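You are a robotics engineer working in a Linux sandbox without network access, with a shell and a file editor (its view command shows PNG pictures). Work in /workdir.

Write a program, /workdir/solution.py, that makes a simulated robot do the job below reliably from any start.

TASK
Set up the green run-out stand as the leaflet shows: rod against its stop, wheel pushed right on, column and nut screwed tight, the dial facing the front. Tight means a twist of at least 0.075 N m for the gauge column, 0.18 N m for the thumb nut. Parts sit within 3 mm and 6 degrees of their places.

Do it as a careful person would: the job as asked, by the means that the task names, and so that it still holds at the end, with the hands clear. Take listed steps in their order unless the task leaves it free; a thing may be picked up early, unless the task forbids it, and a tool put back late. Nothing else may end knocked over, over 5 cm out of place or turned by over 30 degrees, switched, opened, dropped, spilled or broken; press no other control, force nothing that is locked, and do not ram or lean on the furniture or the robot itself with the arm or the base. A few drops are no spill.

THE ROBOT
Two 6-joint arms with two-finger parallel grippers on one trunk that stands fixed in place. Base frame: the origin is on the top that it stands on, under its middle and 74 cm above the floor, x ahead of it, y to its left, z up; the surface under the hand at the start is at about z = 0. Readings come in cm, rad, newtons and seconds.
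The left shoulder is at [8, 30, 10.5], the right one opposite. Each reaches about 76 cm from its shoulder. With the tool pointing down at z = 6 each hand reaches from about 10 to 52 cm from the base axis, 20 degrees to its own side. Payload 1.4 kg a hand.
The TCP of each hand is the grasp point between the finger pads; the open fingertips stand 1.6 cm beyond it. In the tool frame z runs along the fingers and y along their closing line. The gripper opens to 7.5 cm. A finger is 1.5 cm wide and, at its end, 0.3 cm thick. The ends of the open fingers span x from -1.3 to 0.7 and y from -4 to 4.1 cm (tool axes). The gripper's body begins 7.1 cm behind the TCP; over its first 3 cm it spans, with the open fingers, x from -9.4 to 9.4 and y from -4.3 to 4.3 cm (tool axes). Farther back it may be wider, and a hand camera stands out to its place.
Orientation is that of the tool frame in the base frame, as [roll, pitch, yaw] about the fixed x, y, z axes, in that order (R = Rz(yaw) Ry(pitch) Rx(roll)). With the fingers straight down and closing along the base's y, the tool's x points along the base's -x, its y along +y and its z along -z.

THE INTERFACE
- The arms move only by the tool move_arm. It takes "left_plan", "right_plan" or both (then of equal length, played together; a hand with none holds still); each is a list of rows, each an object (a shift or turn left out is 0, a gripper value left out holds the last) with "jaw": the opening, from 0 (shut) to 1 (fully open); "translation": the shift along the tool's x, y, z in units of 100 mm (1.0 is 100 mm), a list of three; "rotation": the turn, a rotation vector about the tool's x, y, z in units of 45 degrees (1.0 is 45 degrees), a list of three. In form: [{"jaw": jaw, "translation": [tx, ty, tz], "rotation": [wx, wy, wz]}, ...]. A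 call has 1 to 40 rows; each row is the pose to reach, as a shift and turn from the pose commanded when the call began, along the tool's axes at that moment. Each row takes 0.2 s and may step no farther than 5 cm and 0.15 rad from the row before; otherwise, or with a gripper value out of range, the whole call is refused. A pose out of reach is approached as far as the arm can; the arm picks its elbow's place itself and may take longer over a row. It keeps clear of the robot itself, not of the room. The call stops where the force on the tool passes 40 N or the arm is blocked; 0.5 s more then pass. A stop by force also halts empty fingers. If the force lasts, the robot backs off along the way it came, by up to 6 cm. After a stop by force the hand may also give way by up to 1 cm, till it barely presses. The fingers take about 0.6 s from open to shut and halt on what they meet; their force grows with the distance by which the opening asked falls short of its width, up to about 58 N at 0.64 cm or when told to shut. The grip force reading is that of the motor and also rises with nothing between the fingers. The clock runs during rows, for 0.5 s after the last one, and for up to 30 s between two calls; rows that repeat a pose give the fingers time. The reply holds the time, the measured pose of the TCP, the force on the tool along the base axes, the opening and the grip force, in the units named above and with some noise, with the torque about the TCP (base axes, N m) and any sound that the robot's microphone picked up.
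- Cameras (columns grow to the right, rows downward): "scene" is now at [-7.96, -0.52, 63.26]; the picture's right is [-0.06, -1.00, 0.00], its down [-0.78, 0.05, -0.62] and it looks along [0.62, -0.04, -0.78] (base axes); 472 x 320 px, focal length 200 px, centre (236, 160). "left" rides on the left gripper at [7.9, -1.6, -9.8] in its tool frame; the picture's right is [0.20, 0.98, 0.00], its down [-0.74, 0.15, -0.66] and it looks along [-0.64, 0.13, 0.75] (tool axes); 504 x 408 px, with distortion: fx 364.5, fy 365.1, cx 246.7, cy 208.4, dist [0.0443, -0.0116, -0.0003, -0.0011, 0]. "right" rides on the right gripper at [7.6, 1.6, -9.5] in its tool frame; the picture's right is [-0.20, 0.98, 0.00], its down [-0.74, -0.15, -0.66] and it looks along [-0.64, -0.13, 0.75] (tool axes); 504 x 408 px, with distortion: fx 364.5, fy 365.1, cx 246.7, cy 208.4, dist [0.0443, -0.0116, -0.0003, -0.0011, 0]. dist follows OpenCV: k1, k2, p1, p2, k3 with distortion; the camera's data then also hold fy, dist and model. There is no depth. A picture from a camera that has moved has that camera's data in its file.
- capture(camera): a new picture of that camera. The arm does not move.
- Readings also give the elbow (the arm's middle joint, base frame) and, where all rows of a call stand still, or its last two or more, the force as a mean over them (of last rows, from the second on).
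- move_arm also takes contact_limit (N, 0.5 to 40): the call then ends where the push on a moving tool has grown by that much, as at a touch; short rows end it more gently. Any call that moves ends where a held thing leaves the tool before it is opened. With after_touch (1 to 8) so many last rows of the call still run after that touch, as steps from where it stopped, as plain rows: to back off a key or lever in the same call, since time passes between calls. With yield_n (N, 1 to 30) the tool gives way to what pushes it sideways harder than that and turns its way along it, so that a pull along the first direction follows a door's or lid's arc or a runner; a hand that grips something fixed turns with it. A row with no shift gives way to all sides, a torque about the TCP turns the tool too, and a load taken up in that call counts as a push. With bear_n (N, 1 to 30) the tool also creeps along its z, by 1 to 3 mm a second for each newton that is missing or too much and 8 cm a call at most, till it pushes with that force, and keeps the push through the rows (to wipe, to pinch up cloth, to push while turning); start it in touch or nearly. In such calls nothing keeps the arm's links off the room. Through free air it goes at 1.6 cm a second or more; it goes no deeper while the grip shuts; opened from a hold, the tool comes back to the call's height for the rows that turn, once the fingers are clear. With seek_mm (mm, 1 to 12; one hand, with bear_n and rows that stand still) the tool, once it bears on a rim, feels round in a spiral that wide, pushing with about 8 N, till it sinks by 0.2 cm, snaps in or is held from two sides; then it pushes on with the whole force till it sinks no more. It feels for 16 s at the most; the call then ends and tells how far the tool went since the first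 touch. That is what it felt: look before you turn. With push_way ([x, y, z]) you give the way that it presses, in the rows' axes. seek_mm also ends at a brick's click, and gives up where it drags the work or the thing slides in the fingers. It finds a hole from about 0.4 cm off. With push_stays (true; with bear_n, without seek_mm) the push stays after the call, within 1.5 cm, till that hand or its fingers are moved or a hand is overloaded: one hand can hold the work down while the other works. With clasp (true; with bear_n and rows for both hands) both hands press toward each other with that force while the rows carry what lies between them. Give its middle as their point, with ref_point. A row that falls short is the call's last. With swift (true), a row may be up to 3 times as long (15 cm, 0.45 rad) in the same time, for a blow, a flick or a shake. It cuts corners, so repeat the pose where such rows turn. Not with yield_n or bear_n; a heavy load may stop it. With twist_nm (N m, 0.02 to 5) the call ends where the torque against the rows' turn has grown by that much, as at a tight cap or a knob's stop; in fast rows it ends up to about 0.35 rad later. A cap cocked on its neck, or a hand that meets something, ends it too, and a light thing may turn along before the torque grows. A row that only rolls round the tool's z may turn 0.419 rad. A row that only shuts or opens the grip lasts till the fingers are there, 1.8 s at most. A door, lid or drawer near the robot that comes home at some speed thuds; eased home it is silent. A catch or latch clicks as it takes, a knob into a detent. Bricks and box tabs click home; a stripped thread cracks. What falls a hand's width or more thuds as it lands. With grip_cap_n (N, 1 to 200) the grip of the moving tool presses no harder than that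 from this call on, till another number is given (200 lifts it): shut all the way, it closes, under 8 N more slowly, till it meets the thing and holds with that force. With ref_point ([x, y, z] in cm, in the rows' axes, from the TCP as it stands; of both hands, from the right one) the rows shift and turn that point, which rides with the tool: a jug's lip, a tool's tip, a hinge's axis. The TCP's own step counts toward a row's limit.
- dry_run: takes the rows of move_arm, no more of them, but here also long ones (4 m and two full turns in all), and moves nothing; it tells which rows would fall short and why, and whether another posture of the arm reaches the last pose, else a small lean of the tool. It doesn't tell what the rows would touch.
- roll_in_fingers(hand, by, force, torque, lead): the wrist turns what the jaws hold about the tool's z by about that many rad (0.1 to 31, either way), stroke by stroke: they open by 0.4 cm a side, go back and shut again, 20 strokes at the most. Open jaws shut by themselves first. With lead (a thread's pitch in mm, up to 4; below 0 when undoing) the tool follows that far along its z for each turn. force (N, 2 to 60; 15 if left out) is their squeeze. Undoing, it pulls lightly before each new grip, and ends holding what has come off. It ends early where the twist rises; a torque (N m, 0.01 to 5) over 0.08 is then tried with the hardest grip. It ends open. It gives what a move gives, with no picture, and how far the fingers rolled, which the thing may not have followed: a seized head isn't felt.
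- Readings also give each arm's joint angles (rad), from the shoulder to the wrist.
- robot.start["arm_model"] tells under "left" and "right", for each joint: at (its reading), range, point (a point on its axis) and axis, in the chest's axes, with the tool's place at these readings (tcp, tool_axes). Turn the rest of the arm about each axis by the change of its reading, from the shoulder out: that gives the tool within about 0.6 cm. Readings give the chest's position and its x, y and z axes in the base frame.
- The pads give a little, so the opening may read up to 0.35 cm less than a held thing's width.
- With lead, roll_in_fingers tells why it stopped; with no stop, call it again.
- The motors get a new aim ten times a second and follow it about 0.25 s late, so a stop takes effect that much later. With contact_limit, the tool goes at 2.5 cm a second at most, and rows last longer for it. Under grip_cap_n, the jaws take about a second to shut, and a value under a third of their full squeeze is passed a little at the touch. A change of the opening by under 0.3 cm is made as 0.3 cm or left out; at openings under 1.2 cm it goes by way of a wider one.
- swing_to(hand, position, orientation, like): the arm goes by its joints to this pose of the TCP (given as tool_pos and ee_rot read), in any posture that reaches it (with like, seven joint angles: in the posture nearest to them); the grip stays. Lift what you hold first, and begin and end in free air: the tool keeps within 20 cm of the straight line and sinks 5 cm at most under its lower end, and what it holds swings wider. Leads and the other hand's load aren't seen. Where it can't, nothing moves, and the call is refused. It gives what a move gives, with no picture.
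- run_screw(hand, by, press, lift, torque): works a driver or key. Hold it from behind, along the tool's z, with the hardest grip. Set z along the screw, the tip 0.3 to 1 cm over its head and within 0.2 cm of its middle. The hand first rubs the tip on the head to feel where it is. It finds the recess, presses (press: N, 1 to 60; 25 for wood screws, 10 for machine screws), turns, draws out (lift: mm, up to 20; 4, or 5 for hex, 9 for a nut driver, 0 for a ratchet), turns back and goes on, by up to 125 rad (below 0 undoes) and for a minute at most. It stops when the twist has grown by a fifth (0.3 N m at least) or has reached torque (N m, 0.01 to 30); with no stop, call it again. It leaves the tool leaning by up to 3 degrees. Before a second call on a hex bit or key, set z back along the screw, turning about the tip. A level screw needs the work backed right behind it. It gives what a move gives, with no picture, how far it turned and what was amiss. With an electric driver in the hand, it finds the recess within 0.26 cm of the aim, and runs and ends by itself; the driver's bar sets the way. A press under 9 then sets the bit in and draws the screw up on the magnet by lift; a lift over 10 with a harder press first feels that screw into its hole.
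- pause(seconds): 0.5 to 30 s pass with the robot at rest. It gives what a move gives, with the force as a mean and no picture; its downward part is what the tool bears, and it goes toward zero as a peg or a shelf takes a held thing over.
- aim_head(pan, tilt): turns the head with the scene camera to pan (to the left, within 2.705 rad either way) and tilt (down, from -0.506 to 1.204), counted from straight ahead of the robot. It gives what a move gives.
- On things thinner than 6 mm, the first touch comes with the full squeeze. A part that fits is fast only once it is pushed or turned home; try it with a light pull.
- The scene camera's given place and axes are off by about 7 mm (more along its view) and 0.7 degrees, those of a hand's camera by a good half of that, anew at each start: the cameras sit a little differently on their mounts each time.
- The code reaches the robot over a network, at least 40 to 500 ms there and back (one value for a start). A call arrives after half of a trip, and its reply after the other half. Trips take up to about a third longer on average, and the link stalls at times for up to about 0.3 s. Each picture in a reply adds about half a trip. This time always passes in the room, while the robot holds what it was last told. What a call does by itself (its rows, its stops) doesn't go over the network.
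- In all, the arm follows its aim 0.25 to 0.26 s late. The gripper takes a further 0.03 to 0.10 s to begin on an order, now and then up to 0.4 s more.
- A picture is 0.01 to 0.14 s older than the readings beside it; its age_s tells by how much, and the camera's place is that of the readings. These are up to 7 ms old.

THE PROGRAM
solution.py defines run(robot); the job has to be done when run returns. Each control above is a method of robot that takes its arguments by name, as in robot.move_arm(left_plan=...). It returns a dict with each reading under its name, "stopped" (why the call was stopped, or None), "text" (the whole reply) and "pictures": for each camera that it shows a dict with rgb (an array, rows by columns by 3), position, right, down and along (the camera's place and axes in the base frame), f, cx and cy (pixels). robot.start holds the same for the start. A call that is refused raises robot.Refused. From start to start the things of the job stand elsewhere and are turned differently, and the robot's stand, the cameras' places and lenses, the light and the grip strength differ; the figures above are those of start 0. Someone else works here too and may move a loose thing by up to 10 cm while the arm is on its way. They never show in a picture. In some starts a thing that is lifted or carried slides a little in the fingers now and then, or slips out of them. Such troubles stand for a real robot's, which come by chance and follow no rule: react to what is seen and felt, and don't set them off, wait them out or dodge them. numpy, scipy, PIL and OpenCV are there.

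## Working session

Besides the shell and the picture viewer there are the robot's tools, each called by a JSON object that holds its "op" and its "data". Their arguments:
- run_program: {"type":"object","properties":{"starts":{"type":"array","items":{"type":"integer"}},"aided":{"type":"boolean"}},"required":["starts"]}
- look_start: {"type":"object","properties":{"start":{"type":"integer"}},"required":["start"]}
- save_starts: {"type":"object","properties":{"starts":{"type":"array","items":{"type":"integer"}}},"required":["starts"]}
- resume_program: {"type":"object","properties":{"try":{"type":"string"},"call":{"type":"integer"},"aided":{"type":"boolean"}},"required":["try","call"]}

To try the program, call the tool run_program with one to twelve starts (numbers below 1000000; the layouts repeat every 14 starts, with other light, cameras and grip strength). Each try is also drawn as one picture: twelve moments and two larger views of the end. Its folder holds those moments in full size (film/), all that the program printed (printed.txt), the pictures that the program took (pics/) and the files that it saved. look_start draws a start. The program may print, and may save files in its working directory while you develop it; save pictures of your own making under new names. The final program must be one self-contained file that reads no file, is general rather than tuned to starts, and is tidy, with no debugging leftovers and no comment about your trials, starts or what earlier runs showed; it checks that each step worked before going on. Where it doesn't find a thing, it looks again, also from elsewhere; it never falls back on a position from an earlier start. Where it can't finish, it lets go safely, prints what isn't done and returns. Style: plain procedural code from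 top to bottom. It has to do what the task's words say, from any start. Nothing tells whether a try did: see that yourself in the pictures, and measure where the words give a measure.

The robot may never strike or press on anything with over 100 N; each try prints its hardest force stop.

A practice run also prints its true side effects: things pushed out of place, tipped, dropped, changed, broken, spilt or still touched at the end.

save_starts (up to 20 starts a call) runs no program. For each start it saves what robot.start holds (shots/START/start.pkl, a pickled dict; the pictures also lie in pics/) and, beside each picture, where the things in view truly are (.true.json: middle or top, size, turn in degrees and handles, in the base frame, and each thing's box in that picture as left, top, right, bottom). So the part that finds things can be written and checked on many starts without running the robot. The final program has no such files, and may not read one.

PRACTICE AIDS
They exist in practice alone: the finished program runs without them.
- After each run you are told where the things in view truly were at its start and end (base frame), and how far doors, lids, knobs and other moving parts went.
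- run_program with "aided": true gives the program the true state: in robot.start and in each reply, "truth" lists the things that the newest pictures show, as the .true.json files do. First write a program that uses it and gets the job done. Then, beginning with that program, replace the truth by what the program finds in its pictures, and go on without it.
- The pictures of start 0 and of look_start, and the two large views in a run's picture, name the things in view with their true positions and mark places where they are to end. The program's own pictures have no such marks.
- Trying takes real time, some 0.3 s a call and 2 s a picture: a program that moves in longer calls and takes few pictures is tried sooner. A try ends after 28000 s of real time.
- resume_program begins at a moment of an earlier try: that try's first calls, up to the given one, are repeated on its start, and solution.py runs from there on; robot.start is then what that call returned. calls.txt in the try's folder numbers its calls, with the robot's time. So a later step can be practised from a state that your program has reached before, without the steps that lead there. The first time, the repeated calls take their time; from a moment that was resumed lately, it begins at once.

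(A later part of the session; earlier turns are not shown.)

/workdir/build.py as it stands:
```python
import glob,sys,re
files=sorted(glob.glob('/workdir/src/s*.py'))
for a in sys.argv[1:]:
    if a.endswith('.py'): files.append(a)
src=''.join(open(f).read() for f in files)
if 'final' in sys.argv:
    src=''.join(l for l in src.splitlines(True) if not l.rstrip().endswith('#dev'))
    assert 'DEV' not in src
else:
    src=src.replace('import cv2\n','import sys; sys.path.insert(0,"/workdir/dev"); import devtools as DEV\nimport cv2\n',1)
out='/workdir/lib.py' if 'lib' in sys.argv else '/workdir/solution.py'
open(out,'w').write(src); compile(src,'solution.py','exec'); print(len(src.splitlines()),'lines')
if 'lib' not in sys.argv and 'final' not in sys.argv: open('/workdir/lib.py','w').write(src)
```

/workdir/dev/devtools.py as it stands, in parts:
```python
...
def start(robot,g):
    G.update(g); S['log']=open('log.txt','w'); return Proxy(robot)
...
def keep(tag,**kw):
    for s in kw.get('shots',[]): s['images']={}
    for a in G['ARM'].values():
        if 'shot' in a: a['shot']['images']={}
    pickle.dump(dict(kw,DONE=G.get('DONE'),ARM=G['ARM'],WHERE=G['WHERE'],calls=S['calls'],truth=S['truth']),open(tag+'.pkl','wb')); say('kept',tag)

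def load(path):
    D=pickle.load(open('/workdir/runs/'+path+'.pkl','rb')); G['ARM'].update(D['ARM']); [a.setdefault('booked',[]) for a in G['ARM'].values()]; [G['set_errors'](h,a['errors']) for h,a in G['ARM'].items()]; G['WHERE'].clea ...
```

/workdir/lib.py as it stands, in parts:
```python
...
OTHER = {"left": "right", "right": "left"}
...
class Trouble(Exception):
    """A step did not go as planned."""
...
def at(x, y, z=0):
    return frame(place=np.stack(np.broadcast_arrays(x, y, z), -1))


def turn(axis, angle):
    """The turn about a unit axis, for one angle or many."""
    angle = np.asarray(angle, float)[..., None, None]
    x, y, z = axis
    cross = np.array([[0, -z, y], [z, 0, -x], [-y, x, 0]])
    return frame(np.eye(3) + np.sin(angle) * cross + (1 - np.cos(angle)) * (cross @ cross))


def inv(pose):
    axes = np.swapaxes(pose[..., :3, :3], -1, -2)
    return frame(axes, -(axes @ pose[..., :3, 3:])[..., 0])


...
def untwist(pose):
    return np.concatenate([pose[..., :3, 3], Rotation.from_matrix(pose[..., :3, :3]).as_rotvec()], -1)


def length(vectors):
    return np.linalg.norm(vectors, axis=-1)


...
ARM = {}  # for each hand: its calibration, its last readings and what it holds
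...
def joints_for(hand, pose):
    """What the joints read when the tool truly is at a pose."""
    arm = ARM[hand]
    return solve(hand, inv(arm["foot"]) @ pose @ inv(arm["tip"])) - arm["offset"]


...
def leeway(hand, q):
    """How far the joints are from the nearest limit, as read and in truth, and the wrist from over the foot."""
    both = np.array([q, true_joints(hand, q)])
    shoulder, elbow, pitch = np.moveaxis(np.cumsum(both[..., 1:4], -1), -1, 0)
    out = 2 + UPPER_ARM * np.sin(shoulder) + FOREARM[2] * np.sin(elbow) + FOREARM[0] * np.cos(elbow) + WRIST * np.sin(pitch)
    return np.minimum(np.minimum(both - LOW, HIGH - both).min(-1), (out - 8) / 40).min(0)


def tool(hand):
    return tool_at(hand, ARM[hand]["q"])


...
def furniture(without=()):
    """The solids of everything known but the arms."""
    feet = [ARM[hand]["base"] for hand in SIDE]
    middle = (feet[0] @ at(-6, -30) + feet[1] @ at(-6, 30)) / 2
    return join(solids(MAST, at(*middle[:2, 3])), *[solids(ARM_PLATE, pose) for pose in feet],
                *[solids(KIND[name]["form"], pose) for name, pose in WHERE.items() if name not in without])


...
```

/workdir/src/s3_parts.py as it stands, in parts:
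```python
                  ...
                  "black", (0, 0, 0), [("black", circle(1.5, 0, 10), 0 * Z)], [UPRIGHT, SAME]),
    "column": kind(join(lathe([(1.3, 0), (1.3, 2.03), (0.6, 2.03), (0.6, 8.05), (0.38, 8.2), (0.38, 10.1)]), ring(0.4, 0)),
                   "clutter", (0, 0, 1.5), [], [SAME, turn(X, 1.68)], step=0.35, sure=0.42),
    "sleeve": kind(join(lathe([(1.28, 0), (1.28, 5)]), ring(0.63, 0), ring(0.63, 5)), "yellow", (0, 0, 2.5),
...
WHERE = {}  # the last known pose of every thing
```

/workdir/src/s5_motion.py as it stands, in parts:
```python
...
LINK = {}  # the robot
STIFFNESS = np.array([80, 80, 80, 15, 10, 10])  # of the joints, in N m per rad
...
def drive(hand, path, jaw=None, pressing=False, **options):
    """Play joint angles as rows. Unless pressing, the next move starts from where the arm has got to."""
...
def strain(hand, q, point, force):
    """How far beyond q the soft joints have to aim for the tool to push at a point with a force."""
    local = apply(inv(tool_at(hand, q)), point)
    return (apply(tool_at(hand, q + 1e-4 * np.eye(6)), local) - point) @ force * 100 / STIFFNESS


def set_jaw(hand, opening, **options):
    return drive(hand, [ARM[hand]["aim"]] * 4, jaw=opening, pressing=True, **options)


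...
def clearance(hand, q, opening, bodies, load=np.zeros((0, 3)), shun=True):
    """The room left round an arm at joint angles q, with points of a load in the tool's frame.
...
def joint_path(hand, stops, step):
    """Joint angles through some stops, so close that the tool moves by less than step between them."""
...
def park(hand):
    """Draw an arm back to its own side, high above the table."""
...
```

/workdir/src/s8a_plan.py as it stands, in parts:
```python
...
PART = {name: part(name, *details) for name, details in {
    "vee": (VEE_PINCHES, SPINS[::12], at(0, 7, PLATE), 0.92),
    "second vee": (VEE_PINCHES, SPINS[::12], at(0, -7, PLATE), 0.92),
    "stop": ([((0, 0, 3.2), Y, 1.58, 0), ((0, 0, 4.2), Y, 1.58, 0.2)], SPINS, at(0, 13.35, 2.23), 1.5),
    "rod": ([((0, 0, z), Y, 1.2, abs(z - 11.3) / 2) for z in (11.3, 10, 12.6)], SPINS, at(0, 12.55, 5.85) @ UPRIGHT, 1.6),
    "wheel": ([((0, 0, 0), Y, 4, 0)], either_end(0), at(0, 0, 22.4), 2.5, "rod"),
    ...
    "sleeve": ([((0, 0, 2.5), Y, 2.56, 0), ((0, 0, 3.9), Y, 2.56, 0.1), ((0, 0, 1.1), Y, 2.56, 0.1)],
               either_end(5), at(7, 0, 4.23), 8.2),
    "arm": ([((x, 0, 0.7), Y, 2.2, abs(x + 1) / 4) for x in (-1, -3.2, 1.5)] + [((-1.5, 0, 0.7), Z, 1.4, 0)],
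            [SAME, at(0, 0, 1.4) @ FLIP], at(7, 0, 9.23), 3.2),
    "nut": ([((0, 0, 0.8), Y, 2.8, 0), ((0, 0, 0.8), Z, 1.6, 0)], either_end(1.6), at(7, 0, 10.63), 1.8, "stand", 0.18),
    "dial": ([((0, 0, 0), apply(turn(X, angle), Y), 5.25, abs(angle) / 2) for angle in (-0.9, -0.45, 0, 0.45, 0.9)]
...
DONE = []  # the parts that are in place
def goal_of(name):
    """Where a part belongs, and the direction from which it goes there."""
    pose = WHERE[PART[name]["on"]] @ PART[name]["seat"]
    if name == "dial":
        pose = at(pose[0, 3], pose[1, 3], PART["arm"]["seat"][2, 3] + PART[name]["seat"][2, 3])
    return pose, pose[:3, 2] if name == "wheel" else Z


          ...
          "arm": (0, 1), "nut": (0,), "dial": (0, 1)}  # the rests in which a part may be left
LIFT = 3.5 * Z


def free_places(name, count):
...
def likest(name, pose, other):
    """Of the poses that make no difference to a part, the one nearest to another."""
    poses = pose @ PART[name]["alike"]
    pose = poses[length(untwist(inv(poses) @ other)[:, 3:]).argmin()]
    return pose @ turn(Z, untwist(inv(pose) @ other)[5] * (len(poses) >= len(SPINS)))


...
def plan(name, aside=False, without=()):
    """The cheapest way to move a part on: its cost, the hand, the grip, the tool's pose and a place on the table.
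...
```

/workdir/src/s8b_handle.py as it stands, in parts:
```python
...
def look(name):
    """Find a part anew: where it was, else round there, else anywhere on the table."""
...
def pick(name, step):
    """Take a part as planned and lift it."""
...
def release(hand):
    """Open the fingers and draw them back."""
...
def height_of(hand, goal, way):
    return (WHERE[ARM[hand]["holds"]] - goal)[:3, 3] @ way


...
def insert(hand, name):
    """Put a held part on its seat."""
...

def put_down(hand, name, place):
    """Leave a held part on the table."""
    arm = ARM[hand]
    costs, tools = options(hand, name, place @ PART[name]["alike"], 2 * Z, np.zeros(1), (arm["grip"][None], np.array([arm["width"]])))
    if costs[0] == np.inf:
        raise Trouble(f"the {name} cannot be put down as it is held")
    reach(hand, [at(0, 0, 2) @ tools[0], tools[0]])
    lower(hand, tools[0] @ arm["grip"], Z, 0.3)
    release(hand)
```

```bash
cd /workdir; cat dev/devtools.py dev/main_x5.py dev/main_x7.py dev/state.py dev/pl.py; cat tmp/lg.sh tmp/sh.py; ls runs dev
```

```text
import sys, os, pickle, time, numpy as np, cv2
np.set_printoptions(precision=3,suppress=True,linewidth=200)
G={}; S=dict(calls=0,t=0,pics=0,truth={},log=None)
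SHORT={'dowelled vee block':'vee','end stop':'stop','test rod':'rod','turning wheel':'wheel','height sleeve':'sleeve','gauge arm':'arm','dial gauge':'dial','gauge column':'column','thumb nut':'nut','cradle board':'cradle','gauge board':'board','leaflet':'leaflet'}
def base(ARM):
    l,r=(ARM[h]['foot'][:3,3] for h in ('left','right')); y=l-r; y[2]=0; y/=np.linalg.norm(y); x=np.cross(y,[0,0,1]); B=np.eye(4); B[:3,0]=x; B[:3,1]=y; B[:2,3]=((l+r)/2-6*x)[:2]; return B
def true_box(t,B):
    a=np.radians(t['yaw']); M=np.eye(4); M[:2,:2]=[[np.cos(a),-np.sin(a)],[np.sin(a),np.cos(a)]]; M[:3,3]=t['centre']; return B@M
def say(*a):
    print(f"[{S['calls']} {S['t']:.0f}s cpu{time.process_time():.0f}]",*[round(float(x),3) if isinstance(x,(float,np.floating)) else x for x in a],file=S['log'] or sys.stdout,flush=True)
class Proxy:
    def __init__(s,r): s._r=r; s.start=r.start; s.Refused=r.Refused; note(r.start)
    def __getattr__(s,k):
        f=getattr(s._r,k)
        def call(**kw):
            r=f(**kw); S['calls']+=1; note(r); return r
        return call
def note(r):
    S['t']=r.get('time',S['t']); S['reply']={k:v for k,v in r.items() if k!='pictures'}
    vees=[]
    for t in r.get('truth') or []:
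        k=SHORT.get(t['name'],t['name'])
        if k=='vee': vees.append(t)
        else: S['truth'][k]=t
    d=lambda t,k: np.linalg.norm(np.subtract(t['centre'],S['truth'][k]['centre'])) if k in S['truth'] else 8
    if len(vees)==2: S['truth']['vee'],S['truth']['vee2']=vees
    elif vees: S['truth'][min(('vee','vee2'),key=lambda k:d(vees[0],k))]=vees[0]
    if r.get('truth'): S['now']=r['truth']
def start(robot,g):
    G.update(g); S['log']=open('log.txt','w'); return Proxy(robot)
def shot(s):
    S['pics']+=1; s['n']=S['calls']; s['truth']=S.get('now')
    os.makedirs('shots',exist_ok=True)
    pickle.dump(({k:v for k,v in s.items() if k!='images'},dict(G['WHERE']),slim(),list(G.get('DONE',[]))),open(f"shots/{S['calls']:04d}.pkl",'wb'))
def slim(): return {h:{k:v for k,v in a.items() if k not in('views','shot')} for h,a in G['ARM'].items()}
def moved(h,path,r):
    A=G['ARM'][h]; t=G['tool'](h); m=G['untwist'](G['inv'](t)@G['tool_at'](h,path[-1])); extra=[l for l in r['text'].split('\n') if not l.startswith(('time','left_','right_','chest','head','left joints','right joints'))]
    say(' mv',h[0],len(path),t[:3,3].round(2),'lag',(t[:3,:3]@m[:3]).round(2),(t[:3,:3]@m[3:]),'F',A['force'],'T',A['torque'],'w',A['opening'],r[h+'_gripper_force'],r['stopped'] or '',*extra)
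def keep(tag,**kw):
    for s in kw.get('shots',[]): s['images']={}
    for a in G['ARM'].values():
        if 'shot' in a: a['shot']['images']={}
    pickle.dump(dict(kw,DONE=G.get('DONE'),ARM=G['ARM'],WHERE=G['WHERE'],calls=S['calls'],truth=S['truth']),open(tag+'.pkl','wb')); say('kept',tag)

def load(path):
    D=pickle.load(open('/workdir/runs/'+path+'.pkl','rb')); G['ARM'].update(D['ARM']); [a.setdefault('booked',[]) for a in G['ARM'].values()]; [G['set_errors'](h,a['errors']) for h,a in G['ARM'].items()]; G['WHERE'].clear(); G['WHERE'].update(D['WHERE']); S['calls']=D['calls']; G['DONE'][:]=D.get('DONE') or []; [G['ARM'][s['hand']].setdefault('shot',s) for s in D.get('shots',[])]; S['truth']=dict(D['truth'],**S['truth']); return D

def move(name, aside=False):
    for k in range(4):
        look(name); step = plan(name, aside); DEV.say('plan', name, step['cost'], step['hand'], untwist(step['tool']), step['place'] is not None and untwist(step['place'])); hand = step['hand']
        pick(name, step)
        if step['place'] is None:
            insert(hand, name); return hand
        put_down(hand, name, step['place'])
        if aside: return

def run(robot):
    robot = DEV.start(robot, globals()); LINK['robot'] = robot
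    DEV.load('020_start0/rod')
    name = 'wheel'
    release(move(name)); look(name); DONE.append(name); DEV.keep(name)
    hand = move('column'); DEV.keep('column_on', hand=hand)

def run(robot):
    robot = DEV.start(robot, globals()); LINK['robot'] = robot
    hand = DEV.load('023_start0/column_on')['hand']; arm = ARM[hand]; name = 'column'
    park(OTHER[hand]); arm['watched'] = False
    goal = likest(name, goal_of(name)[0], WHERE[name]); h = height_of(hand, goal, Z)
    def posture(angle, h): return joints_for(hand, at(0, 0, h) @ goal @ turn(Z, angle) @ inv(arm['grip']))
    angles = np.arange(-60, 61) * 0.05; Q = posture(angles, h)
    ok = (leeway(hand, Q) > 0.05) & (clearance(hand, Q, 2.6, furniture((name,))) > 0.3)
    DEV.say(''.join('#' if o else '.' for o in ok), leeway(hand, Q)[::10], clearance(hand, Q, 2.6, furniture((name,)))[::10])
    lo = hi = 60
    while lo > 0 and ok[lo - 1]: lo -= 1
    while hi < 120 and ok[hi + 1]: hi += 1
    lo, hi = angles[lo], angles[hi]; angle = 0; total = 0
    for stroke in range(12):
        while angle > lo + 0.05:
            new = max(angle - 0.6, lo); Q = posture(np.linspace(angle, new, 9)[1:], h)
            r = drive(hand, [q + strain(hand, q, goal[:3, 3], -2 * Z) for q in Q], pressing=True); total += angle - new; angle = new
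            h = height_of(hand, goal, Z); lag = untwist(inv(goal @ turn(Z, angle)) @ WHERE[name])
            DEV.say('turn', stroke, total, 'h', h, 'xy', WHERE[name][:2, 3] - goal[:2, 3], 'lag', lag[3:], (Q[-1] - arm['q']), arm['torque'], arm['opening'])
            if lag[5] > 0.12: break
        measure(hand); DEV.say(DEV.S['truth']['column'])
        if lag[5] > 0.12: break
        drive(hand, [Q[-1]] * 2, pressing=True); set_jaw(hand, 2.4)
        drive(hand, list(posture(np.linspace(angle, hi, int((hi - angle) / 0.11) + 2)[1:], h)), pressing=True); angle = hi
        set_jaw(hand, 0); goal = likest(name, goal, goal)
    DEV.keep('tight', hand=hand)
import sys,pickle,glob,numpy as np
sys.path.insert(0,'/workdir'); sys.path.insert(0,'/workdir/dev'); import lib as S, devtools as DEV
from lib import *
DEV.G.update(vars(S))
def rundir(r): return glob.glob(f'/workdir/runs/{r}*')[0]
def state(r,n,done=None):
    """restore the state at a shot; gives the shot with its camera from the joints"""
    d=pickle.load(open(f'{rundir(r)}/shots/{n:04d}.pkl','rb')); s,W,A=d[:3]; s['images']={}; ARM.update(A); WHERE.clear(); WHERE.update(W)
    for a in ARM.values(): a['shot']=s; a.setdefault('views',[])
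    DONE[:]=d[3] if len(d)>3 else list(PART)[:done or 0]
    return s
from data import *; import time
DEV.say=lambda *a:None
only=[a for a in sys.argv[1:] if a in S.PART]
for n in [int(a) for a in sys.argv[1:] if a.isdigit()]:
    D=load(n,'survey'); S.WHERE.update(pickle.load(open(f'/workdir/tmp/det{n}.pkl','rb'))); out=[]
    t=time.process_time()
    for name in S.PART:
        if not only or name in only:
            o=f'{name[:3]}:'
            for k in range(3):
                c,h,g,T,pl=S.plan(name).values()
                if c>999: o+='NONE'; break
                o+=f"{h[0]}{c:.1f}/{np.degrees(np.arccos(-T[2,2])):.0f}"
                if pl is None:
                    cc,TT=S.seat_options(h,name,np.zeros(1),(S.PART[name]['grips'][[g]],S.PART[name]['widths'][[g]])); o+=f">{np.degrees(np.arccos(-TT[0,2,2])):.0f}"; break
                S.WHERE[name]=pl; o+='+'
            out.append(o)
        S.WHERE[name]=S.goal_of(name)[0]
    print(n,' '.join(out),f'{time.process_time()-t:.0f}s',flush=True)
#!/bin/bash
# lg.sh run from to [keep-pattern]
f=$(ls -d /workdir/runs/$1* | head -1); tail -4 $f/printed.txt
awk -v a=${2:-0} -v b=${3:-99999} '{n=substr($1,2)+0} n>=a && n<=b' $f/log.txt | grep -v "${4:- mv \|candidate\|match\|\] stand \|calibrated\|sweep\|anchor}" | sed 's/np.float64//g; s/\(\.[0-9][0-9][0-9]\)[0-9]*/\1/g; s/ cpu[0-9]*//; s/  */ /g' | cut -c1-${W:-170}
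import sys,pickle,cv2,numpy as np,glob,os
# sh.py run scale cols [-o] [-c x0,y0,x1,y1] n...   (-o: overlay known things)
sys.path.insert(0,'/workdir'); import lib as S
a=sys.argv[1:]; run=a.pop(0); sc=float(a.pop(0)); cols=int(a.pop(0)); ov='-o' in a; a=[x for x in a if x!='-o']; cr=None
if '-c' in a: i=a.index('-c'); cr=a[i+1]; del a[i:i+2]
d=glob.glob(f'/workdir/runs/{run}*')[0]; ns=sorted(int(os.path.basename(f)[:4]) for f in glob.glob(d+'/shots/*.pkl')); L=[]
for x in a:
    if '-' in x: lo,hi=map(int,x.split('-')); L+=[n for n in ns if lo<=n<=hi]
    else: L.append(int(x))
ims=[]
for n in L:
    s,W,A=pickle.load(open(f'{d}/shots/{n:04d}.pkl','rb'))[:3]; s['images']={}; S.ARM.update(A); S.WHERE.clear(); S.WHERE.update(W)
    im=cv2.resize(s['rgb'][:,:,::-1],None,fx=sc,fy=sc,interpolation=cv2.INTER_CUBIC if sc>=1 else cv2.INTER_AREA)
    if ov:
        for k,M in W.items():
            for p in S.outline(s,S.KIND[k]['form'],S.inv(s['camera'])@M,S.screens(s,(k,)))[1]: cv2.circle(im,tuple(int(x) for x in ((p+.5)*sc-.5)*8),4,(0,0,255),-1,cv2.LINE_AA,3)
    im=im[::-1,::-1].copy()
    if cr and cr[0].isdigit(): x0,y0,x1,y1=(int(int(v)*sc) for v in cr.split(',')); im=im[y0:y1,x0:x1].copy()
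    elif cr:
        k,half=cr.split(','); half=int(int(half)*sc); u,v=S.project(s,S.apply(S.inv(s['camera'])@W[k],S.KIND[k]['middle'])); im=cv2.getRectSubPix(im,(2*half,2*half),(round((503-u)*sc)+.5,round((407-v)*sc)+.5))
    cv2.putText(im,f"{n}{s['hand'][0]}",(3,14),0,0.5,(0,0,255),1); ims.append(im)
while len(ims)%cols: ims.append(ims[0]*0)
cv2.imwrite('/workdir/tmp/a.png',np.vstack([np.hstack(ims[i:i+cols]) for i in range(0,len(ims),cols)])); print(L)
dev:
__pycache__
ba.py
data.py
det.py
devtools.py
err3.py
err4.py
err5.py
errmodel.py
errmodel2.py
fingba.py
harness.py
kin.py
main_close.py
main_x1.py
main_x2.py
main_x3.py
main_x4.py
main_x5.py
main_x6.py
main_x7.py
parts0.py
pl.py
standba.py
state.py
trackall.py
truestand.py
vis.py

runs:
002_start1
003_start0
004_start0
004_start6
005_start12
005_start7
006_start0
006_start1
006_start11
006_start6
006_start8
007_start0
008_start0
008_start12
008_start4
009_start0
009_start1
009_start2
009_start3
010_start4
010_start5
010_start6
010_start7
010_start8
011_start10
011_start11
011_start12
011_start13
011_start9
012_start0
013_start0
014_start0
015_start0
016_start0
017_start0
018_start0
019_start0
020_start0
021_start0
022_start0
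023_start0
024_start0
```

```bash
cd /workdir; ls start0/pics; W=220 tmp/lg.sh 024 0 9999 | head -80; cat dev/data.py dev/det.py
```

```text
000_left.json
000_left.png
000_right.json
000_right.png
000_scene.json
000_scene.png
           ~~~~~~~~~~~~^^
Refused: row 1 steps farther than a row can; nothing moved
[351 792s] ..............################################################################################........................... [-0.649 -0.14 0.19 0.275 0.342 0.376 0.369 0.323 0.247 0.16 -0.277 -0.787 -0.937] [1.05
[352 795s] turn 0 0.6 h 0.587 xy [ 0.034 -0.009] lag [-0.002 -0.005 0.005] [-0.001 0.005 -0.005 0.004 -0.003 0.004] [0.06 0.13 0.09] 1.1
[353 797s] turn 0 1.2 h 0.554 xy [-0.03 0.092] lag [ 0.003 -0.003 0.007] [-0.003 0.004 -0.007 0.008 -0. 0.004] [0.01 0.01 0.07] 1.1
[354 800s] turn 0 1.8 h 0.534 xy [ 0.008 -0.03 ] lag [ 0.004 -0.001 0.006] [ 0. 0.006 -0.01 0.009 -0. 0.006] [0.01 0.03 0.07] 1.1
[355 802s] turn 0 2.3 h 0.51 xy [-0.043 0.013] lag [ 0.001 -0.004 0.015] [-0.004 0. -0.001 0.002 -0.005 0.011] [ 0.14 -0.08 0.11] 1.1
[356 802s] measure column 0.529 [-0.013 -0.003 -0.012 -0.001 0.001 0. ] [78] [106]
[356 802s] measure column 0.513 [-0.109 0.074 -0.058 0.013 0.033 -0.001] [80] [111]
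[356 802s] held column [ 7.01 -0.022 2.692 0.001 -0.001 -1.238]
[356 802s] {'name': 'gauge column', 'centre': [37.0, -3.5, 7.7], 'size': [2.6, 2.6, 10.2], 'yaw': -164.0, 'tilt': 0, 'foot_top_z': [2.6, 12.8]}
[361 818s] turn 1 2.9 h 0.657 xy [0.036 0.091] lag [-0.004 -0.003 0.006] [ 0. 0.002 0.003 -0.001 0.002 0.007] [-0.28 0.36 0.08] 1.1
[362 820s] turn 1 3.5 h 0.61 xy [0.082 0.128] lag [-0.006 -0.004 0.012] [-0.002 0.003 -0.006 0.009 -0. 0.01 ] [-0.09 0.31 0.08] 1.1
[363 823s] turn 1 4.1 h 0.611 xy [0.092 0.155] lag [-0.002 -0.009 0.008] [-0.002 0.004 -0.006 0.011 0. 0.006] [0.11 0.28 0.11] 1.1
[364 825s] turn 1 4.7 h 0.613 xy [0.126 0.1 ] lag [ 0.002 -0.007 0.007] [-0.001 0.002 -0.003 0.009 -0.001 0.006] [0.23 0.06 0.13] 1.1
[365 828s] turn 1 5.3 h 0.608 xy [ 0.203 -0.082] lag [ 0.003 -0.005 0.002] [ 0.003 0.003 -0.004 0.008 -0.002 0.006] [ 0.02 -0.02 0.11] 1.1
[366 830s] turn 1 5.9 h 0.552 xy [ 0.062 -0.143] lag [-0.003 -0.004 0.005] [ 0.002 -0.002 0.001 -0.001 -0.004 0.006] [ 0.22 -0.24 0.07] 1.1
[367 833s] turn 1 6.25 h 0.565 xy [ 0.039 -0.141] lag [ 0.002 -0.003 0.01 ] [ 0.002 0.003 -0.004 0.003 -0.004 0.011] [-0.06 -0.01 0.05] 1.1
[368 833s] measure column 0.569 [ 0.137 0.006 0.11 0.001 0.002 -0. ] [83] [110]
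[368 833s] measure column 0.48 [ 0.116 0.006 0.119 0.001 0.007 -0.007] [84] [110]
[368 833s] held column [ 7.022 -0.023 2.636 0.001 -0.001 -1.243]
[368 833s] {'name': 'gauge column', 'centre': [37.0, -3.5, 7.6], 'size': [2.6, 2.6, 10.2], 'yaw': -31.0, 'tilt': 0, 'foot_top_z': [2.5, 12.7]}
[373 849s] turn 2 6.85 h 0.727 xy [0.019 0.093] lag [-0.004 -0.003 0.007] [-0. 0.003 0.002 -0.001 0.002 0.007] [-0.13 0.19 0.09] 1.1
[374 851s] turn 2 7.45 h 0.757 xy [0.071 0.119] lag [-0.002 -0.002 0.009] [-0.001 -0.001 0.003 0. 0.001 0.007] [0. 0.2 0.09] 1.1
[375 853s] turn 2 8.05 h 0.717 xy [0.117 0.078] lag [-0.002 -0.004 0.01 ] [-0. -0. -0.001 0.005 0.001 0.01 ] [-0.04 0.16 0.08] 1.1
[376 856s] turn 2 8.65 h 0.712 xy [0.188 0.01 ] lag [-0.001 -0.007 0.011] [ 0.001 0.002 -0.003 0.008 -0.002 0.012] [0.14 0. 0.07] 1.1
[377 858s] turn 2 9.25 h 0.712 xy [ 0.192 -0.103] lag [-0.001 -0.006 0.005] [ 0.002 -0.001 0.001 0.002 -0.005 0.007] [-0.03 -0.07 0.11] 1.1
[378 861s] turn 2 9.85 h 0.696 xy [ 0.097 -0.11 ] lag [ 0.003 -0.004 0.006] [ 0.001 0.004 -0.006 0.007 -0.005 0.007] [0. 0. 0.1] 1.1
[379 863s] turn 2 10.2 h 0.676 xy [ 0.077 -0.175] lag [ 0.003 -0.005 0.01 ] [ 0.001 0.003 -0.005 0.004 -0.007 0.011] [-0.03 0.07 0.04] 1.1
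[380 863s] measure column 0.332 [ 0.063 -0.001 0.051 0.002 0. -0. ] [54] [113]
[380 863s] measure column 0.516 [ 0.222 0.019 0.18 0.001 -0.004 -0.012] [92] [115]
[380 863s] held column [ 7.007 0.04 2.657 -0.005 -0.007 -1.232]
[380 863s] {'name': 'gauge column', 'centre': [37.0, -3.5, 7.5], 'size': [2.6, 2.6, 10.2], 'yaw': 101.0, 'tilt': 0, 'foot_top_z': [2.4, 12.6]}
[385 879s] turn 3 10.8 h 0.696 xy [-0.006 0.086] lag [-0.003 -0.002 0.009] [-0.001 0.002 -0.002 0.002 0.001 0.008] [-0.04 0.1 0.05] 1.1
[386 882s] turn 3 11.4 h 0.617 xy [ 0.111 -0.004] lag [-0.004 -0.003 0.008] [ 0.001 0.004 -0.009 0.009 0. 0.009] [-0.17 0.09 0.06] 1.1
[387 884s] turn 3 12.0 h 0.636 xy [ 0.119 -0.055] lag [-0.005 -0.001 0.006] [ 0. 0.001 -0. 0.001 -0.003 0.007] [-0.08 0.16 0.09] 1.1
[388 886s] turn 3 12.6 h 0.655 xy [0.065 0.061] lag [-0.004 -0.006 0.007] [-0.004 0.002 -0.002 0.004 -0.005 0.004] [0.12 0.21 0.05] 1.1
[389 889s] turn 3 13.2 h 0.641 xy [ 0.106 -0.02 ] lag [ 0.003 -0.005 0.003] [ 0.001 0.004 -0.006 0.008 -0.002 0.004] [-0.03 -0.03 0.03] 1.1
[390 891s] turn 3 13.8 h 0.583 xy [ 0.082 -0.033] lag [ 0.001 -0.003 0.004] [ 0. -0.001 -0.001 0.003 -0.003 0.005] [-0.05 0. 0.07] 1.1
[391 894s] turn 3 14.15 h 0.551 xy [ 0.052 -0.023] lag [ 0.002 -0.002 0.011] [ 0. 0.001 -0.002 0.004 -0.003 0.011] [-0.22 0.02 0.04] 1.1
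[392 894s] measure column 0.534 [ 0.144 0.008 0.119 0.003 -0.001 -0.001] [91] [117]
[392 894s] measure column 0.498 [ 0.151 0.09 0.151 0.016 -0.007 -0.058] [74] [121]
[392 894s] held column [ 6.994 0.089 2.643 -0.003 -0.001 -1.242]
[392 894s] {'name': 'gauge column', 'centre': [37.0, -3.5, 7.4], 'size': [2.6, 2.6, 10.2], 'yaw': -125.0, 'tilt': 0, 'foot_top_z': [2.3, 12.5]}
[397 910s] turn 4 14.75 h 0.539 xy [-0.009 0.071] lag [-0. -0.003 0.01 ] [ 0. -0. -0. -0. 0.004 0.011] [ 0.14 -0.21 0.05] 1.1
[398 912s] turn 4 15.35 h 0.535 xy [0.093 0.046] lag [-0.003 -0.003 0.009] [ 0. 0.001 -0.002 0.004 0.001 0.009] [ 0. -0.04 0.08] 1.1
[399 915s] turn 4 15.95 h 0.543 xy [0.111 0.073] lag [-0.004 -0.005 0.009] [-0.001 0.002 -0.002 0.006 -0.002 0.008] [-0.13 0.18 0.04] 1.1
[400 917s] turn 4 16.55 h 0.551 xy [ 0.185 -0.006] lag [-0.003 -0.005 0.006] [ 0. -0.001 0.002 0.003 -0.004 0.007] [ 0.03 -0.03 -0.01] 1.1
[401 920s] turn 4 17.15 h 0.533 xy [ 0.264 -0.068] lag [ 0. -0.012 0.009] [-0. 0.002 -0.003 0.009 -0.009 0.01 ] [ 0.06 -0.08 0.1 ] 1.1
[402 922s] turn 4 17.75 h 0.495 xy [ 0.128 -0.09 ] lag [ 0.001 -0.008 0.007] [-0.001 -0.001 -0. 0.003 -0.008 0.006] [-0.05 -0.07 0.07] 1.1
[403 925s] turn 4 18.1 h 0.468 xy [ 0.031 -0.038] lag [ 0.001 -0.003 0.011] [-0.001 -0. -0.001 0.002 -0.004 0.01 ] [-0.19 0.04 0.04] 1.1
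[404 925s] measure column 0.507 [ 0.151 -0.004 0.123 0.004 0.001 -0.001] [89] [122]
[404 925s] measure column 0.473 [ 0.138 0.102 0.006 0.022 0.018 -0.03 ] [71] [121]
[404 925s] held column [ 6.997 0.053 2.525 -0.003 -0.001 -1.244]
[404 925s] {'name': 'gauge column', 'centre': [37.0, -3.5, 7.3], 'size': [2.6, 2.6, 10.2], 'yaw': 9.0, 'tilt': 0, 'foot_top_z': [2.2, 12.4]}
[409 941s] turn 5 18.7 h 0.532 xy [-0.014 0.169] lag [-0.005 -0. 0.016] [-0.004 0.003 -0.002 0.002 -0. 0.012] [0.01 0.07 0.2 ] 1.1
[410 943s] turn 5 19.3 h 0.523 xy [0.167 0.233] lag [-0.008 -0.005 0.034] [-0.004 0.001 -0.001 0.006 0.001 0.03 ] [-0.02 0.08 0.32] 1.1
[411 946s] turn 5 19.9 h 0.55 xy [0.485 0.455] lag [-0.008 -0.022 0.017] [-0.003 0.002 -0.001 0.022 -0.002 0.014] [-0.03 0.14 0.19] 1.07
[412 948s] turn 5 20.5 h 0.552 xy [2.039 0.995] lag [ 0.008 -0.069 0.022] [ 0.002 -0.005 0.007 0.067 -0.016 0.026] [ 0.03 -0.06 0.03] 0.0
[413 951s] turn 5 21.1 h 0.483 xy [1.613 0.557] lag [ 0.032 -0.038 0.11 ] [ 0.005 -0.005 0.004 0.066 0. 0.116] [0.37 0.23 1.25] 0.0
[414 954s] turn 5 21.7 h 0.451 xy [ 1.569 -0.551] lag [ 0.025 -0.033 -0.016] [ 0.015 -0.003 0.004 0.023 -0.034 -0.001] [0.19 0.12 0.07] 0.0
[415 956s] turn 5 22.05 h 0.443 xy [ 1.027 -1.202] lag [ 0.014 -0.039 -0.014] [ 0.015 -0.001 0.003 -0.003 -0.041 -0.001] [0.06 0.01 0.07] 0.0
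[416 956s] measure column -0.024 [ 0.055 -0.002 0.044 0. 0. -0. ] [4] [95]
[416 956s] measure column 0.098 [-0.467 -0.404 -0.32 0.026 -0.009 -0.02 ] [25] [86]
[416 956s] held column [ 7.742 -2.035 3.015 -0.042 -0.036 -1.253]
[416 956s] {'name': 'gauge column', 'centre': [37.0, -3.5, 7.3], 'size': [2.6, 2.6, 10.2], 'yaw': -31.0, 'tilt': 0, 'foot_top_z': [2.2, 12.4]}
[421 972s] turn 6 22.65 h 0.263 xy [0.112 0.662] lag [-0.012 -0.019 0.024] [-0.001 -0.001 -0.004 0.018 0.015 0.022] [ 0.36 -0.17 0.16] 1.1
[422 975s] turn 6 23.25 h 0.385 xy [0.87 2.264] lag [-0.031 -0.067 0.031] [-0.013 -0.001 0.006 0.064 0.023 0.014] [ 0.04 -0.02 0.01] 0.0
[423 978s] turn 6 23.85 h 0.375 xy [1.484 1.57 ] lag [-0.007 -0.065 0.006] [-0.002 -0.006 0.007 0.064 0.003 0.002] [-0.13 0.17 0.13] 0.0
[424 980s] turn 6 24.45 h 0.353 xy [2.178 1.101] lag [ 0.011 -0.075 -0.009] [ 0.003 -0.004 0.003 0.075 -0.022 -0.003] [0.06 0.15 0.11] 0.0
[425 982s] turn 6 25.05 h 0.668 xy [2.463 1.389] lag [ 0.071 -0.06 -0.011] [ 0.006 0.003 0.002 0.086 -0.013 -0.005] [-0.07 0.13 0.09] 0.0
[426 985s] turn 6 25.65 h 0.581 xy [1.89 0.579] lag [ 0.054 -0.018 -0.018] [ 0.007 -0.007 0.005 0.053 -0.021 -0.011] [0. 0.09 0.01] 0.0
[427 987s] turn 6 26.0 h 0.504 xy [1.962 0.147] lag [ 0.056 -0.011 -0.016] [ 0.01 -0.004 0.001 0.049 -0.031 -0.007] [-0.07 0.16 0.01] 0.0
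[428 987s] measure column -0.008 [-0.012 0.009 -0.009 -0.002 -0. 0. ] [5] [86]
[428 987s] measure column 0.061 [-0.927 0.034 -0.716 -0.066 0.021 0.037] [10] [73]
[428 987s] held column [ 9.665 -0.264 3.606 0.12 -0.077 -1.298]
[428 987s] {'name': 'gauge column', 'centre': [37.0, -3.5, 7.3], 'size': [2.6, 2.6, 10.2], 'yaw': -32.0, 'tilt': 0, 'foot_top_z': [2.2, 12.4]}
import sys,glob,pickle,numpy as np,cv2
sys.path.insert(0,'/workdir'); sys.path.insert(0,'/workdir/dev'); import lib as S, devtools as DEV
def folder(n): return [d for d in glob.glob(f'/workdir/runs/0[01][019]_start{n}') if glob.glob(d+'/close.pkl')][0]
def load(n,what='close'):
    D=pickle.load(open(f'{folder(n)}/{what}.pkl','rb')); S.ARM.clear(); S.ARM.update(D['ARM']); [a.setdefault('booked',[]) for a in S.ARM.values()]; [S.set_errors(h,a['errors']) for h,a in S.ARM.items()]; S.WHERE.clear(); S.WHERE['stand']=S.SAME; S.RECENT.clear()
    D['truth']=pickle.load(open(f'{folder(n)}/close.pkl','rb'))['truth'] if what!='close' else D['truth']
    D['B']=DEV.base(S.ARM); return D
def crop(s,p,half,sc,forms=()):
    u,v=S.project(s,S.apply(S.inv(s['camera']),p)); u,v=round(u),round(v)
    im=cv2.resize(cv2.getRectSubPix(s['rgb'],(2*half,2*half),(u-.5,v-.5))[:,:,::-1],None,fx=sc,fy=sc,interpolation=cv2.INTER_CUBIC).copy()
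    for f,M,*b in forms:
        for q in S.outline(s,f,S.inv(s['camera'])@M,*b)[1]: cv2.circle(im,tuple(int(x) for x in ((q-(u-half,v-half)+.5)*sc-.5)*8),5,(0,0,255),-1,cv2.LINE_AA,3)
    return im[::-1,::-1].copy()
def sheet(ims,cols,fn='/workdir/tmp/a.png'):
    ims=list(ims)
    while len(ims)%cols: ims.append(ims[0]*0)
    cv2.imwrite(fn,np.vstack([np.hstack(ims[i:i+cols]) for i in range(0,len(ims),cols)]))
from data import *; import time
NAMES=['leaflet','cradle','board','vee','second vee','stop','wheel','rod','sleeve','nut','dial','arm','column']
def centre(name,M):
    h=S.KIND[name]['hull']; 
    if name=='leaflet': return S.apply(M,(9.65,0,13.3))
    return S.apply(M,(h.min(0)+h.max(0))/2)
if __name__=='__main__':
  if '-v' not in sys.argv: DEV.say=lambda *a:None
  only=[a for a in sys.argv[1:] if a in NAMES]; LOG=[]; ident=S.identify
  def spy(*a,**k): r=ident(*a,**k); LOG.append(r); return r
  S.identify=spy
  for n in [int(a) for a in sys.argv[1:] if a.isdigit()]:
    D=load(n,'survey'); out=[]; t=time.process_time()
    if only: S.WHERE.update(pickle.load(open(f'/workdir/tmp/det{n}.pkl','rb')))
    for name in only or NAMES:
        S.WHERE.pop(name,0); LOG.clear(); sc,M=S.detect(name,D['shots']); 
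        if M is None: out.append(f'{name}:NONE'); continue
        T=[DEV.true_box(D['truth'][k],D['B'])[:3,3] for k in (('vee','vee2') if 'vee' in name else (name,)) if k in D['truth']]
        err=lambda M:min([S.length(centre(name,M)-t_) for t_ in T],default=-1); e=err(M); bad=max([l for l,P in LOG if err(P)>5],default=0)
        out.append(f"{name[:3]} {sc*100:.0f}"+(f"({bad*100:.0f})" if bad else '')+(f"!!{e:.0f}" if e>4 else ''))
        if e<5: S.WHERE[name]=M
    print(n,' '.join(out),f'{time.process_time()-t:.0f}s',flush=True); pickle.dump(dict(S.WHERE),open(f'/workdir/tmp/det{n}.pkl','wb'))
```

View /workdir/start0/pics/000_scene.png

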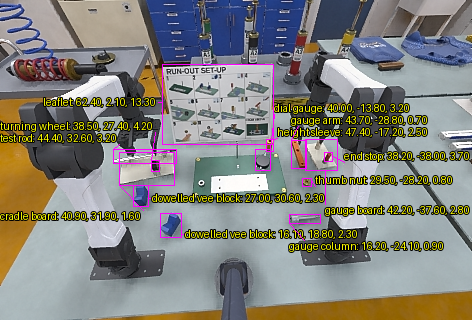

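```bash
cd /workdir && python - <<'E'
import re
def sub(f,a,b,n=1):
    s=open(f).read(); assert s.count(a)>=1,(f,a); open(f,'w').write(s.replace(a,b) if n==0 else s.replace(a,b,n))
sub('src/s3_parts.py','[(1.3, 0), (1.3, 2.03), (0.6, 2.03), (0.6, 8.05), (0.38, 8.2), (0.38, 10.1)]','[(1.3, 0), (1.3, 2.18), (0.6, 2.18), (0.6, 8.2), (0.38, 8.33), (0.38, 10.2)]')
sub('src/s3_parts.py','turn(X, 1.68)','turn(X, 1.685)')
sub('src/s8a_plan.py','at(7, 0, 4.23), 8.2','at(7, 0, 4.4), 8.0')
sub('src/s8a_plan.py','at(7, 0, 9.23), 3.2','at(7, 0, 9.4), 3.0')
sub('src/s8a_plan.py','at(7, 0, 10.63), 1.8','at(7, 0, 10.8), 1.6')
sub('src/s5_motion.py','''    arm = ARM[hand]
    for first in range(0, len(path), 40):
        part = np.array(path[first:first + 40])
''','''    arm = ARM[hand]
    path = joint_path(hand, [arm["aim"], *path], 4.2)
    for first in range(0, len(path), 40):
        part = path[first:first + 40]
''')
sub('src/s8b_handle.py','''def put_down(hand, name, place):''','''def screw(hand, name):
    """Turn a held part that rests on its thread clockwise, stroke by stroke, till it is tight."""
    arm = ARM[hand]
    arm["booked"], arm["watched"] = [], False
    goal = likest(name, goal_of(name)[0], WHERE[name])
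    height, grip = height_of(hand, goal, Z), arm["grip"]

    def posture(angle):
        return joints_for(hand, at(0, 0, height) @ goal @ turn(Z, angle) @ inv(grip))

    angles = np.arange(-100, 101) * 0.05
    arm["booked"] = list(posture(angles[::15])[leeway(hand, posture(angles[::15])) > 0])
    park(OTHER[hand])
    free = (leeway(hand, posture(angles)) > 0.05) & (clearance(hand, posture(angles), arm["width"] + 1, furniture((name,))) > 0.05)
    free[1:] &= abs(np.diff(posture(angles), axis=0)).max(1) < 0.15
    first, last = angles[100 + np.cumprod(free[101:]).sum()], angles[100 - np.cumprod(free[99::-1]).sum()]
    DEV.say("stroke", first, last)  #dev
    if first - last < 0.6:
        raise Trouble(f"there is no room to turn the {name}")
    angle, turned, twists = 0, 0, []
    while turned < 110:
        if angle - last < 0.1:
            drive(hand, [posture(angle)] * 2, pressing=True)
            arm["holds"] = None
            set_jaw(hand, arm["width"] + 1)
            drive(hand, posture(np.linspace(angle, first, 12)[[*range(1, 12), -1]]), pressing=True)
            angle = first
            set_jaw(hand, 0)
            arm["holds"] = name
        step = min(0.3, angle - last)
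        path = posture(np.linspace(angle, angle - step, 4)[1:])
        push = strain(hand, path[-1], goal[:3, 3], -2 * Z)
        drive(hand, path + push, pressing=True)
        angle, turned, height = angle - step, turned + step, max(height - step * PITCH / (2 * np.pi), 0)
        rate = (posture(angle - 0.01) - path[-1]) / 0.01
        twists.append(STIFFNESS * (path[-1] - arm["q"]) @ rate)
        astray = length((tool(hand) @ grip - goal)[:2, 3])
        DEV.say("turn", turned, angle, "twist", twists[-1], "j6", (path[-1] - arm["q"])[5], arm["torque"][2], "astray", astray, (tool(hand) @ grip - goal)[2, 3], arm["opening"], [DEV.S["truth"].get(name, {}).get(k) for k in ("yaw", "foot_top_z")])  #dev
        if twists[-1] - np.median(twists) > 1.5 * PART[name]["screwed"] + 0.02 or astray > 0.45:
            return
    raise Trouble(f"the {name} does not get tight")


def put_down(hand, name, place):''')
sub('src/s8a_plan.py','LIFT = 3.5 * Z\n','LIFT = 3.5 * Z\nPITCH = 0.125\n')
E
cat > dev/main_x8.py <<'E'

def move(name, aside=False):
    for k in range(4):
        look(name); step = plan(name, aside); DEV.say('plan', name, step['cost'], step['hand'], untwist(step['tool']), step['place'] is not None and untwist(step['place'])); hand = step['hand']
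        pick(name, step)
        if step['place'] is None:
            insert(hand, name); return hand
        put_down(hand, name, step['place'])
        if aside: return

def run(robot):
    robot = DEV.start(robot, globals()); LINK['robot'] = robot
    hand = DEV.load('023_start0/column_on')['hand']; name = 'column'
    ARM[hand]['grip'] = ARM[hand]['grip'] @ at(0, 0, -0.14); WHERE[name] = tool(hand) @ ARM[hand]['grip']
    screw(hand, name); release(hand); look(name); DONE.append(name); DEV.keep(name)
    for name in ('sleeve', 'arm'):
        release(move(name)); look(name); DONE.append(name); DEV.keep(name); DEV.say(DEV.S['truth'][name])
    hand = move('nut'); DEV.keep('nut_on', hand=hand); DEV.say(DEV.S['truth']['nut'])
E
python build.py dev/main_x8.py
```

```text
1718 lines
```

{"op": "resume_program", "data": {"try": "023_start0", "call": 350, "aided": true}}

```text
start 0: the program crashed; ended at 992 s after 105 calls; force stops 0; side effects: ro sleeve is still touched; picture: runs/025_start0/film.png
truly, at the start (base frame, cm): dowelled vee block middle [16.1, 18.8, 2.3], turned 64.0 degrees; dowelled vee block middle [27.0, 30.6, 2.3], turned 95.0 degrees; end stop middle [38.2, -38.0, 3.7], turned -84.0 degrees; test rod middle [44.4, 32.6, 3.2], turned -79.0 degrees; turning wheel middle [38.5, 27.4, 4.2], turned -79.0 degrees; height sleeve middle [47.4, -17.2, 2.5], turned -88.0 degrees; gauge arm middle [43.7, -28.8, 0.7], turned -90.0 degrees; dial gauge middle [40.0, -13.8, 3.2], turned -112.0 degrees; gauge column middle [16.2, -24.1, 0.9], turned -147.0 degrees; thumb nut middle [29.5, -28.2, 0.8], turned 48.0 degrees; cradle board middle [40.9, 31.9, 1.6], turned -79.0 degrees; gauge board middle [42.2, -37.6, 2.8], turned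 -84.0 degrees; leaflet middle [62.4, 2.1, 13.3], turned -90.0 degrees
truly, at the end (base frame, cm): dowelled vee block middle [30.0, 3.5, 4.5], turned 90.0 degrees; dowelled vee block middle [30.0, -10.5, 4.5], turned 90.0 degrees; end stop middle [30.0, 9.9, 4.9], turned 33.0 degrees; test rod middle [30.0, -2.8, 5.9], turned -90.0 degrees; turning wheel middle [30.0, -13.2, 5.8], turned -90.0 degrees; height sleeve middle [47.3, -17.2, 5.4], turned -88.0 degrees; gauge arm middle [43.7, -28.8, 0.7], turned -90.0 degrees; dial gauge middle [16.4, -2.0, 1.0], turned 56.0 degrees; gauge column middle [37.0, -3.5, 7.3], turned -32.0 degrees; thumb nut middle [29.5, -28.2, 0.8], turned 48.0 degrees; gauge board middle [42.1, -37.6, 2.8], turned -84.0 degrees; leaflet middle [62.4, 2.1, 13.3], turned -90.0 degrees; cradle board middle [40.9, 31.9, 1.6], turned -79.0 degrees; damper cartridge middle [90.0, -14.0, 18.4], turned -81.0 degrees
Traceback (most recent call last):
  File "solution.py", line 1717, in run
    release(move(name)); look(name); DONE.append(name); DEV.keep(name); DEV.say(DEV.S['truth'][name])
            ~~~~^^^^^^
  File "solution.py", line 1707, in move
    insert(hand, name); return hand
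    ~~~~~~^^^^^^^^^^^^
  File "solution.py", line 1609, in insert
    goal = hover(hand, name)
  File "solution.py", line 1552, in hover
    pose, depth = fitting(hand, name), PART[name]["depth"]
                  ~~~~~~~^^^^^^^^^^^^
  File "solution.py", line 1544, in fitting
    raise Trouble(f"the {name} cannot be put in place as it is held")
<run_path>.Trouble: the sleeve cannot be put in place as it is held
```

```bash
cd /workdir; W=200 tmp/lg.sh 025 0 9999 | tail -n +5 | awk 'NR<4 || NR%4==0 || NR>58'; grep -n "gripped" -B8 -A6 runs/025_start0/log.txt | cut -c1-220
```

```text
[351 792s] stroke 1.65 -2.3
[352 794s] turn 0.3 -0.3 twist 0.02 j6 0.003 0.11 astray 0.075 0.417 1.1 [-49.0, [2.6, 12.8]]
[353 795s] turn 0.6 -0.6 twist 0.056 j6 0.006 -0.02 astray 0.071 0.431 1.1 [-66.0, [2.6, 12.8]]
[354 796s] turn 0.9 -0.9 twist 0.029 j6 0.003 0.07 astray 0.077 0.423 1.1 [-84.0, [2.6, 12.8]]
[358 802s] turn 2.1 -2.1 twist 0.072 j6 0.007 0.1 astray 0.066 0.334 1.1 [-152.0, [2.6, 12.8]]
[366 820s] turn 3.2 0.75 twist -0.013 j6 0.002 0.06 astray 0.072 0.512 1.1 [145.0, [2.5, 12.7]]
[370 826s] turn 4.4 -0.45 twist 0.115 j6 0.012 0.1 astray 0.066 0.458 1.1 [77.0, [2.5, 12.7]]
[374 832s] turn 5.6 -1.65 twist 0.112 j6 0.011 0.1 astray 0.071 0.45 1.1 [8.0, [2.5, 12.7]]
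[382 850s] turn 6.8 1.05 twist 0.133 j6 0.013 0.11 astray 0.07 0.511 1.1 [-61.0, [2.5, 12.7]]
[386 856s] turn 8.0 -0.15 twist 0.094 j6 0.01 0.07 astray 0.092 0.488 1.1 [-130.0, [2.4, 12.6]]
[390 862s] turn 9.2 -1.35 twist 0.08 j6 0.008 0.1 astray 0.052 0.489 1.1 [161.0, [2.4, 12.6]]
[398 880s] turn 10.4 1.35 twist 0.11 j6 0.01 0.04 astray 0.045 0.261 1.1 [93.0, [2.4, 12.6]]
[402 886s] turn 11.6 0.15 twist 0.085 j6 0.01 0.09 astray 0.071 0.269 1.1 [25.0, [2.4, 12.6]]
[406 892s] turn 12.8 -1.05 twist 0.072 j6 0.007 0.09 astray 0.076 0.221 1.1 [-44.0, [2.3, 12.5]]
[410 897s] turn 14.0 -2.25 twist 0.117 j6 0.011 0.01 astray 0.137 0.215 1.1 [-112.0, [2.3, 12.5]]
[418 916s] turn 15.2 0.45 twist 0.032 j6 0.004 0.1 astray 0.106 0.313 1.1 [179.0, [2.3, 12.5]]
[422 921s] turn 16.4 -0.75 twist 0.115 j6 0.012 0.07 astray 0.101 0.293 1.1 [111.0, [2.3, 12.5]]
[425 926s] turn 17.3 -1.65 twist 0.098 j6 0.009 0.09 astray 0.047 0.267 1.1 [60.0, [2.3, 12.5]]
[426 927s] turn 17.6 -1.95 twist 0.113 j6 0.011 0.07 astray 0.062 0.254 1.1 [42.0, [2.2, 12.4]]
[427 928s] turn 17.9 -2.25 twist 0.089 j6 0.008 0.06 astray 0.04 0.265 1.1 [25.0, [2.2, 12.4]]
[432 942s] turn 18.2 1.35 twist 0.1 j6 0.01 0.03 astray 0.064 0.343 1.1 [9.0, [2.2, 12.4]]
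[433 944s] turn 18.5 1.05 twist 0.074 j6 0.007 0.07 astray 0.047 0.351 1.1 [-9.0, [2.2, 12.4]]
[434 946s] turn 18.8 0.75 twist 0.201 j6 0.022 0.18 astray 0.077 0.314 1.1 [-24.0, [2.2, 12.4]]
[435 947s] turn 19.1 0.45 twist 0.288 j6 0.029 0.23 astray 0.147 0.334 1.1 [-32.0, [2.2, 12.4]]
[442 964s] look column 0.661 [ 7.004 0.003 2.23 0.003 -0.001 1.743] ((0.405), (0.016))
[442 964s] kept column
[446 974s] look sleeve 0.875 [ 17.376 -13.672 0.035 0.022 0.003 -0.016] ((0.062), (0.023))
[446 974s] plan sleeve 3.048 right [ 16.977 -13.829 4.759 -0.343 2.773 0.061] False
[448 980s] stand-off sleeve 0.835 0.056 0.022 [ 17.39 -13.67 0.035 0. -0. -0.019]
[454 990s] gripped sleeve 2.5 2.56
167-[448 980s cpu4] anchor right [-0.071 -0.048 -0.019  0.    -0.001  0.001] [25  0  0  0  0  0  0] [26  0  0  0  0  0  0]
168-[448 980s cpu4] stand-off sleeve 0.835 0.056 0.022 [ 17.39  -13.67    0.035   0.     -0.     -0.019]
169-[449 982s cpu4]  mv r 3 [ 16.15 -14.     7.51] lag [-0.1  -0.01 -0.09] [ 0.003 -0.003  0.002] F [0.  0.2 0.7] T [0.01 0.02 0.  ] w 4.0 0.0 
170-[450 984s cpu4]  mv r 6 [ 16.92 -13.84   4.74] lag [0.06 0.07 0.06] [0.002 0.001 0.   ] F [ 0.  -0.3  0.7] T [-0.03  0.   -0.04] w 4.0 0.1 
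171-[451 986s cpu4]  mv r 2 [ 17.   -13.72   4.65] lag [-0.01 -0.05  0.14] [-0.005  0.001 -0.001] F [3.7 0.5 2.5] T [-0.06  0.02  0.04] w 4.0 0.0 
172-[452 987s cpu4]  mv r 2 [ 16.85 -13.82   4.67] lag [0.13 0.04 0.13] [-0.001 -0.005  0.001] F [-1.2  0.  -0.9] T [-0.03 -0.01  0.  ] w 4.0 0.0 
173-[453 988s cpu4]  mv r 2 [ 16.98 -13.77   4.84] lag [ 0.    0.   -0.05] [-0.002 -0.002 -0.001] F [-0.2  0.  -0.2] T [0.01 0.03 0.  ] w 4.0 0.0 
174-[454 990s cpu4]  mv r 4 [ 17.03 -13.76   4.89] lag [-0.05 -0.02 -0.05] [0.001 0.002 0.   ] F [-0.8 -0.1  0. ] T [ 0.01 -0.01 -0.01] w 2.5 58.2 
175:[454 990s cpu4] gripped sleeve 2.5 2.56
176-[455 992s cpu4]  mv r 6 [ 16.96 -13.77   7.77] lag [ 0.02 -0.    0.52] [ 0.005 -0.015 -0.001] F [ 0.1 -0.2 -0.7] T [-0.01 -0.02  0.04] w 2.5 58.0 
```

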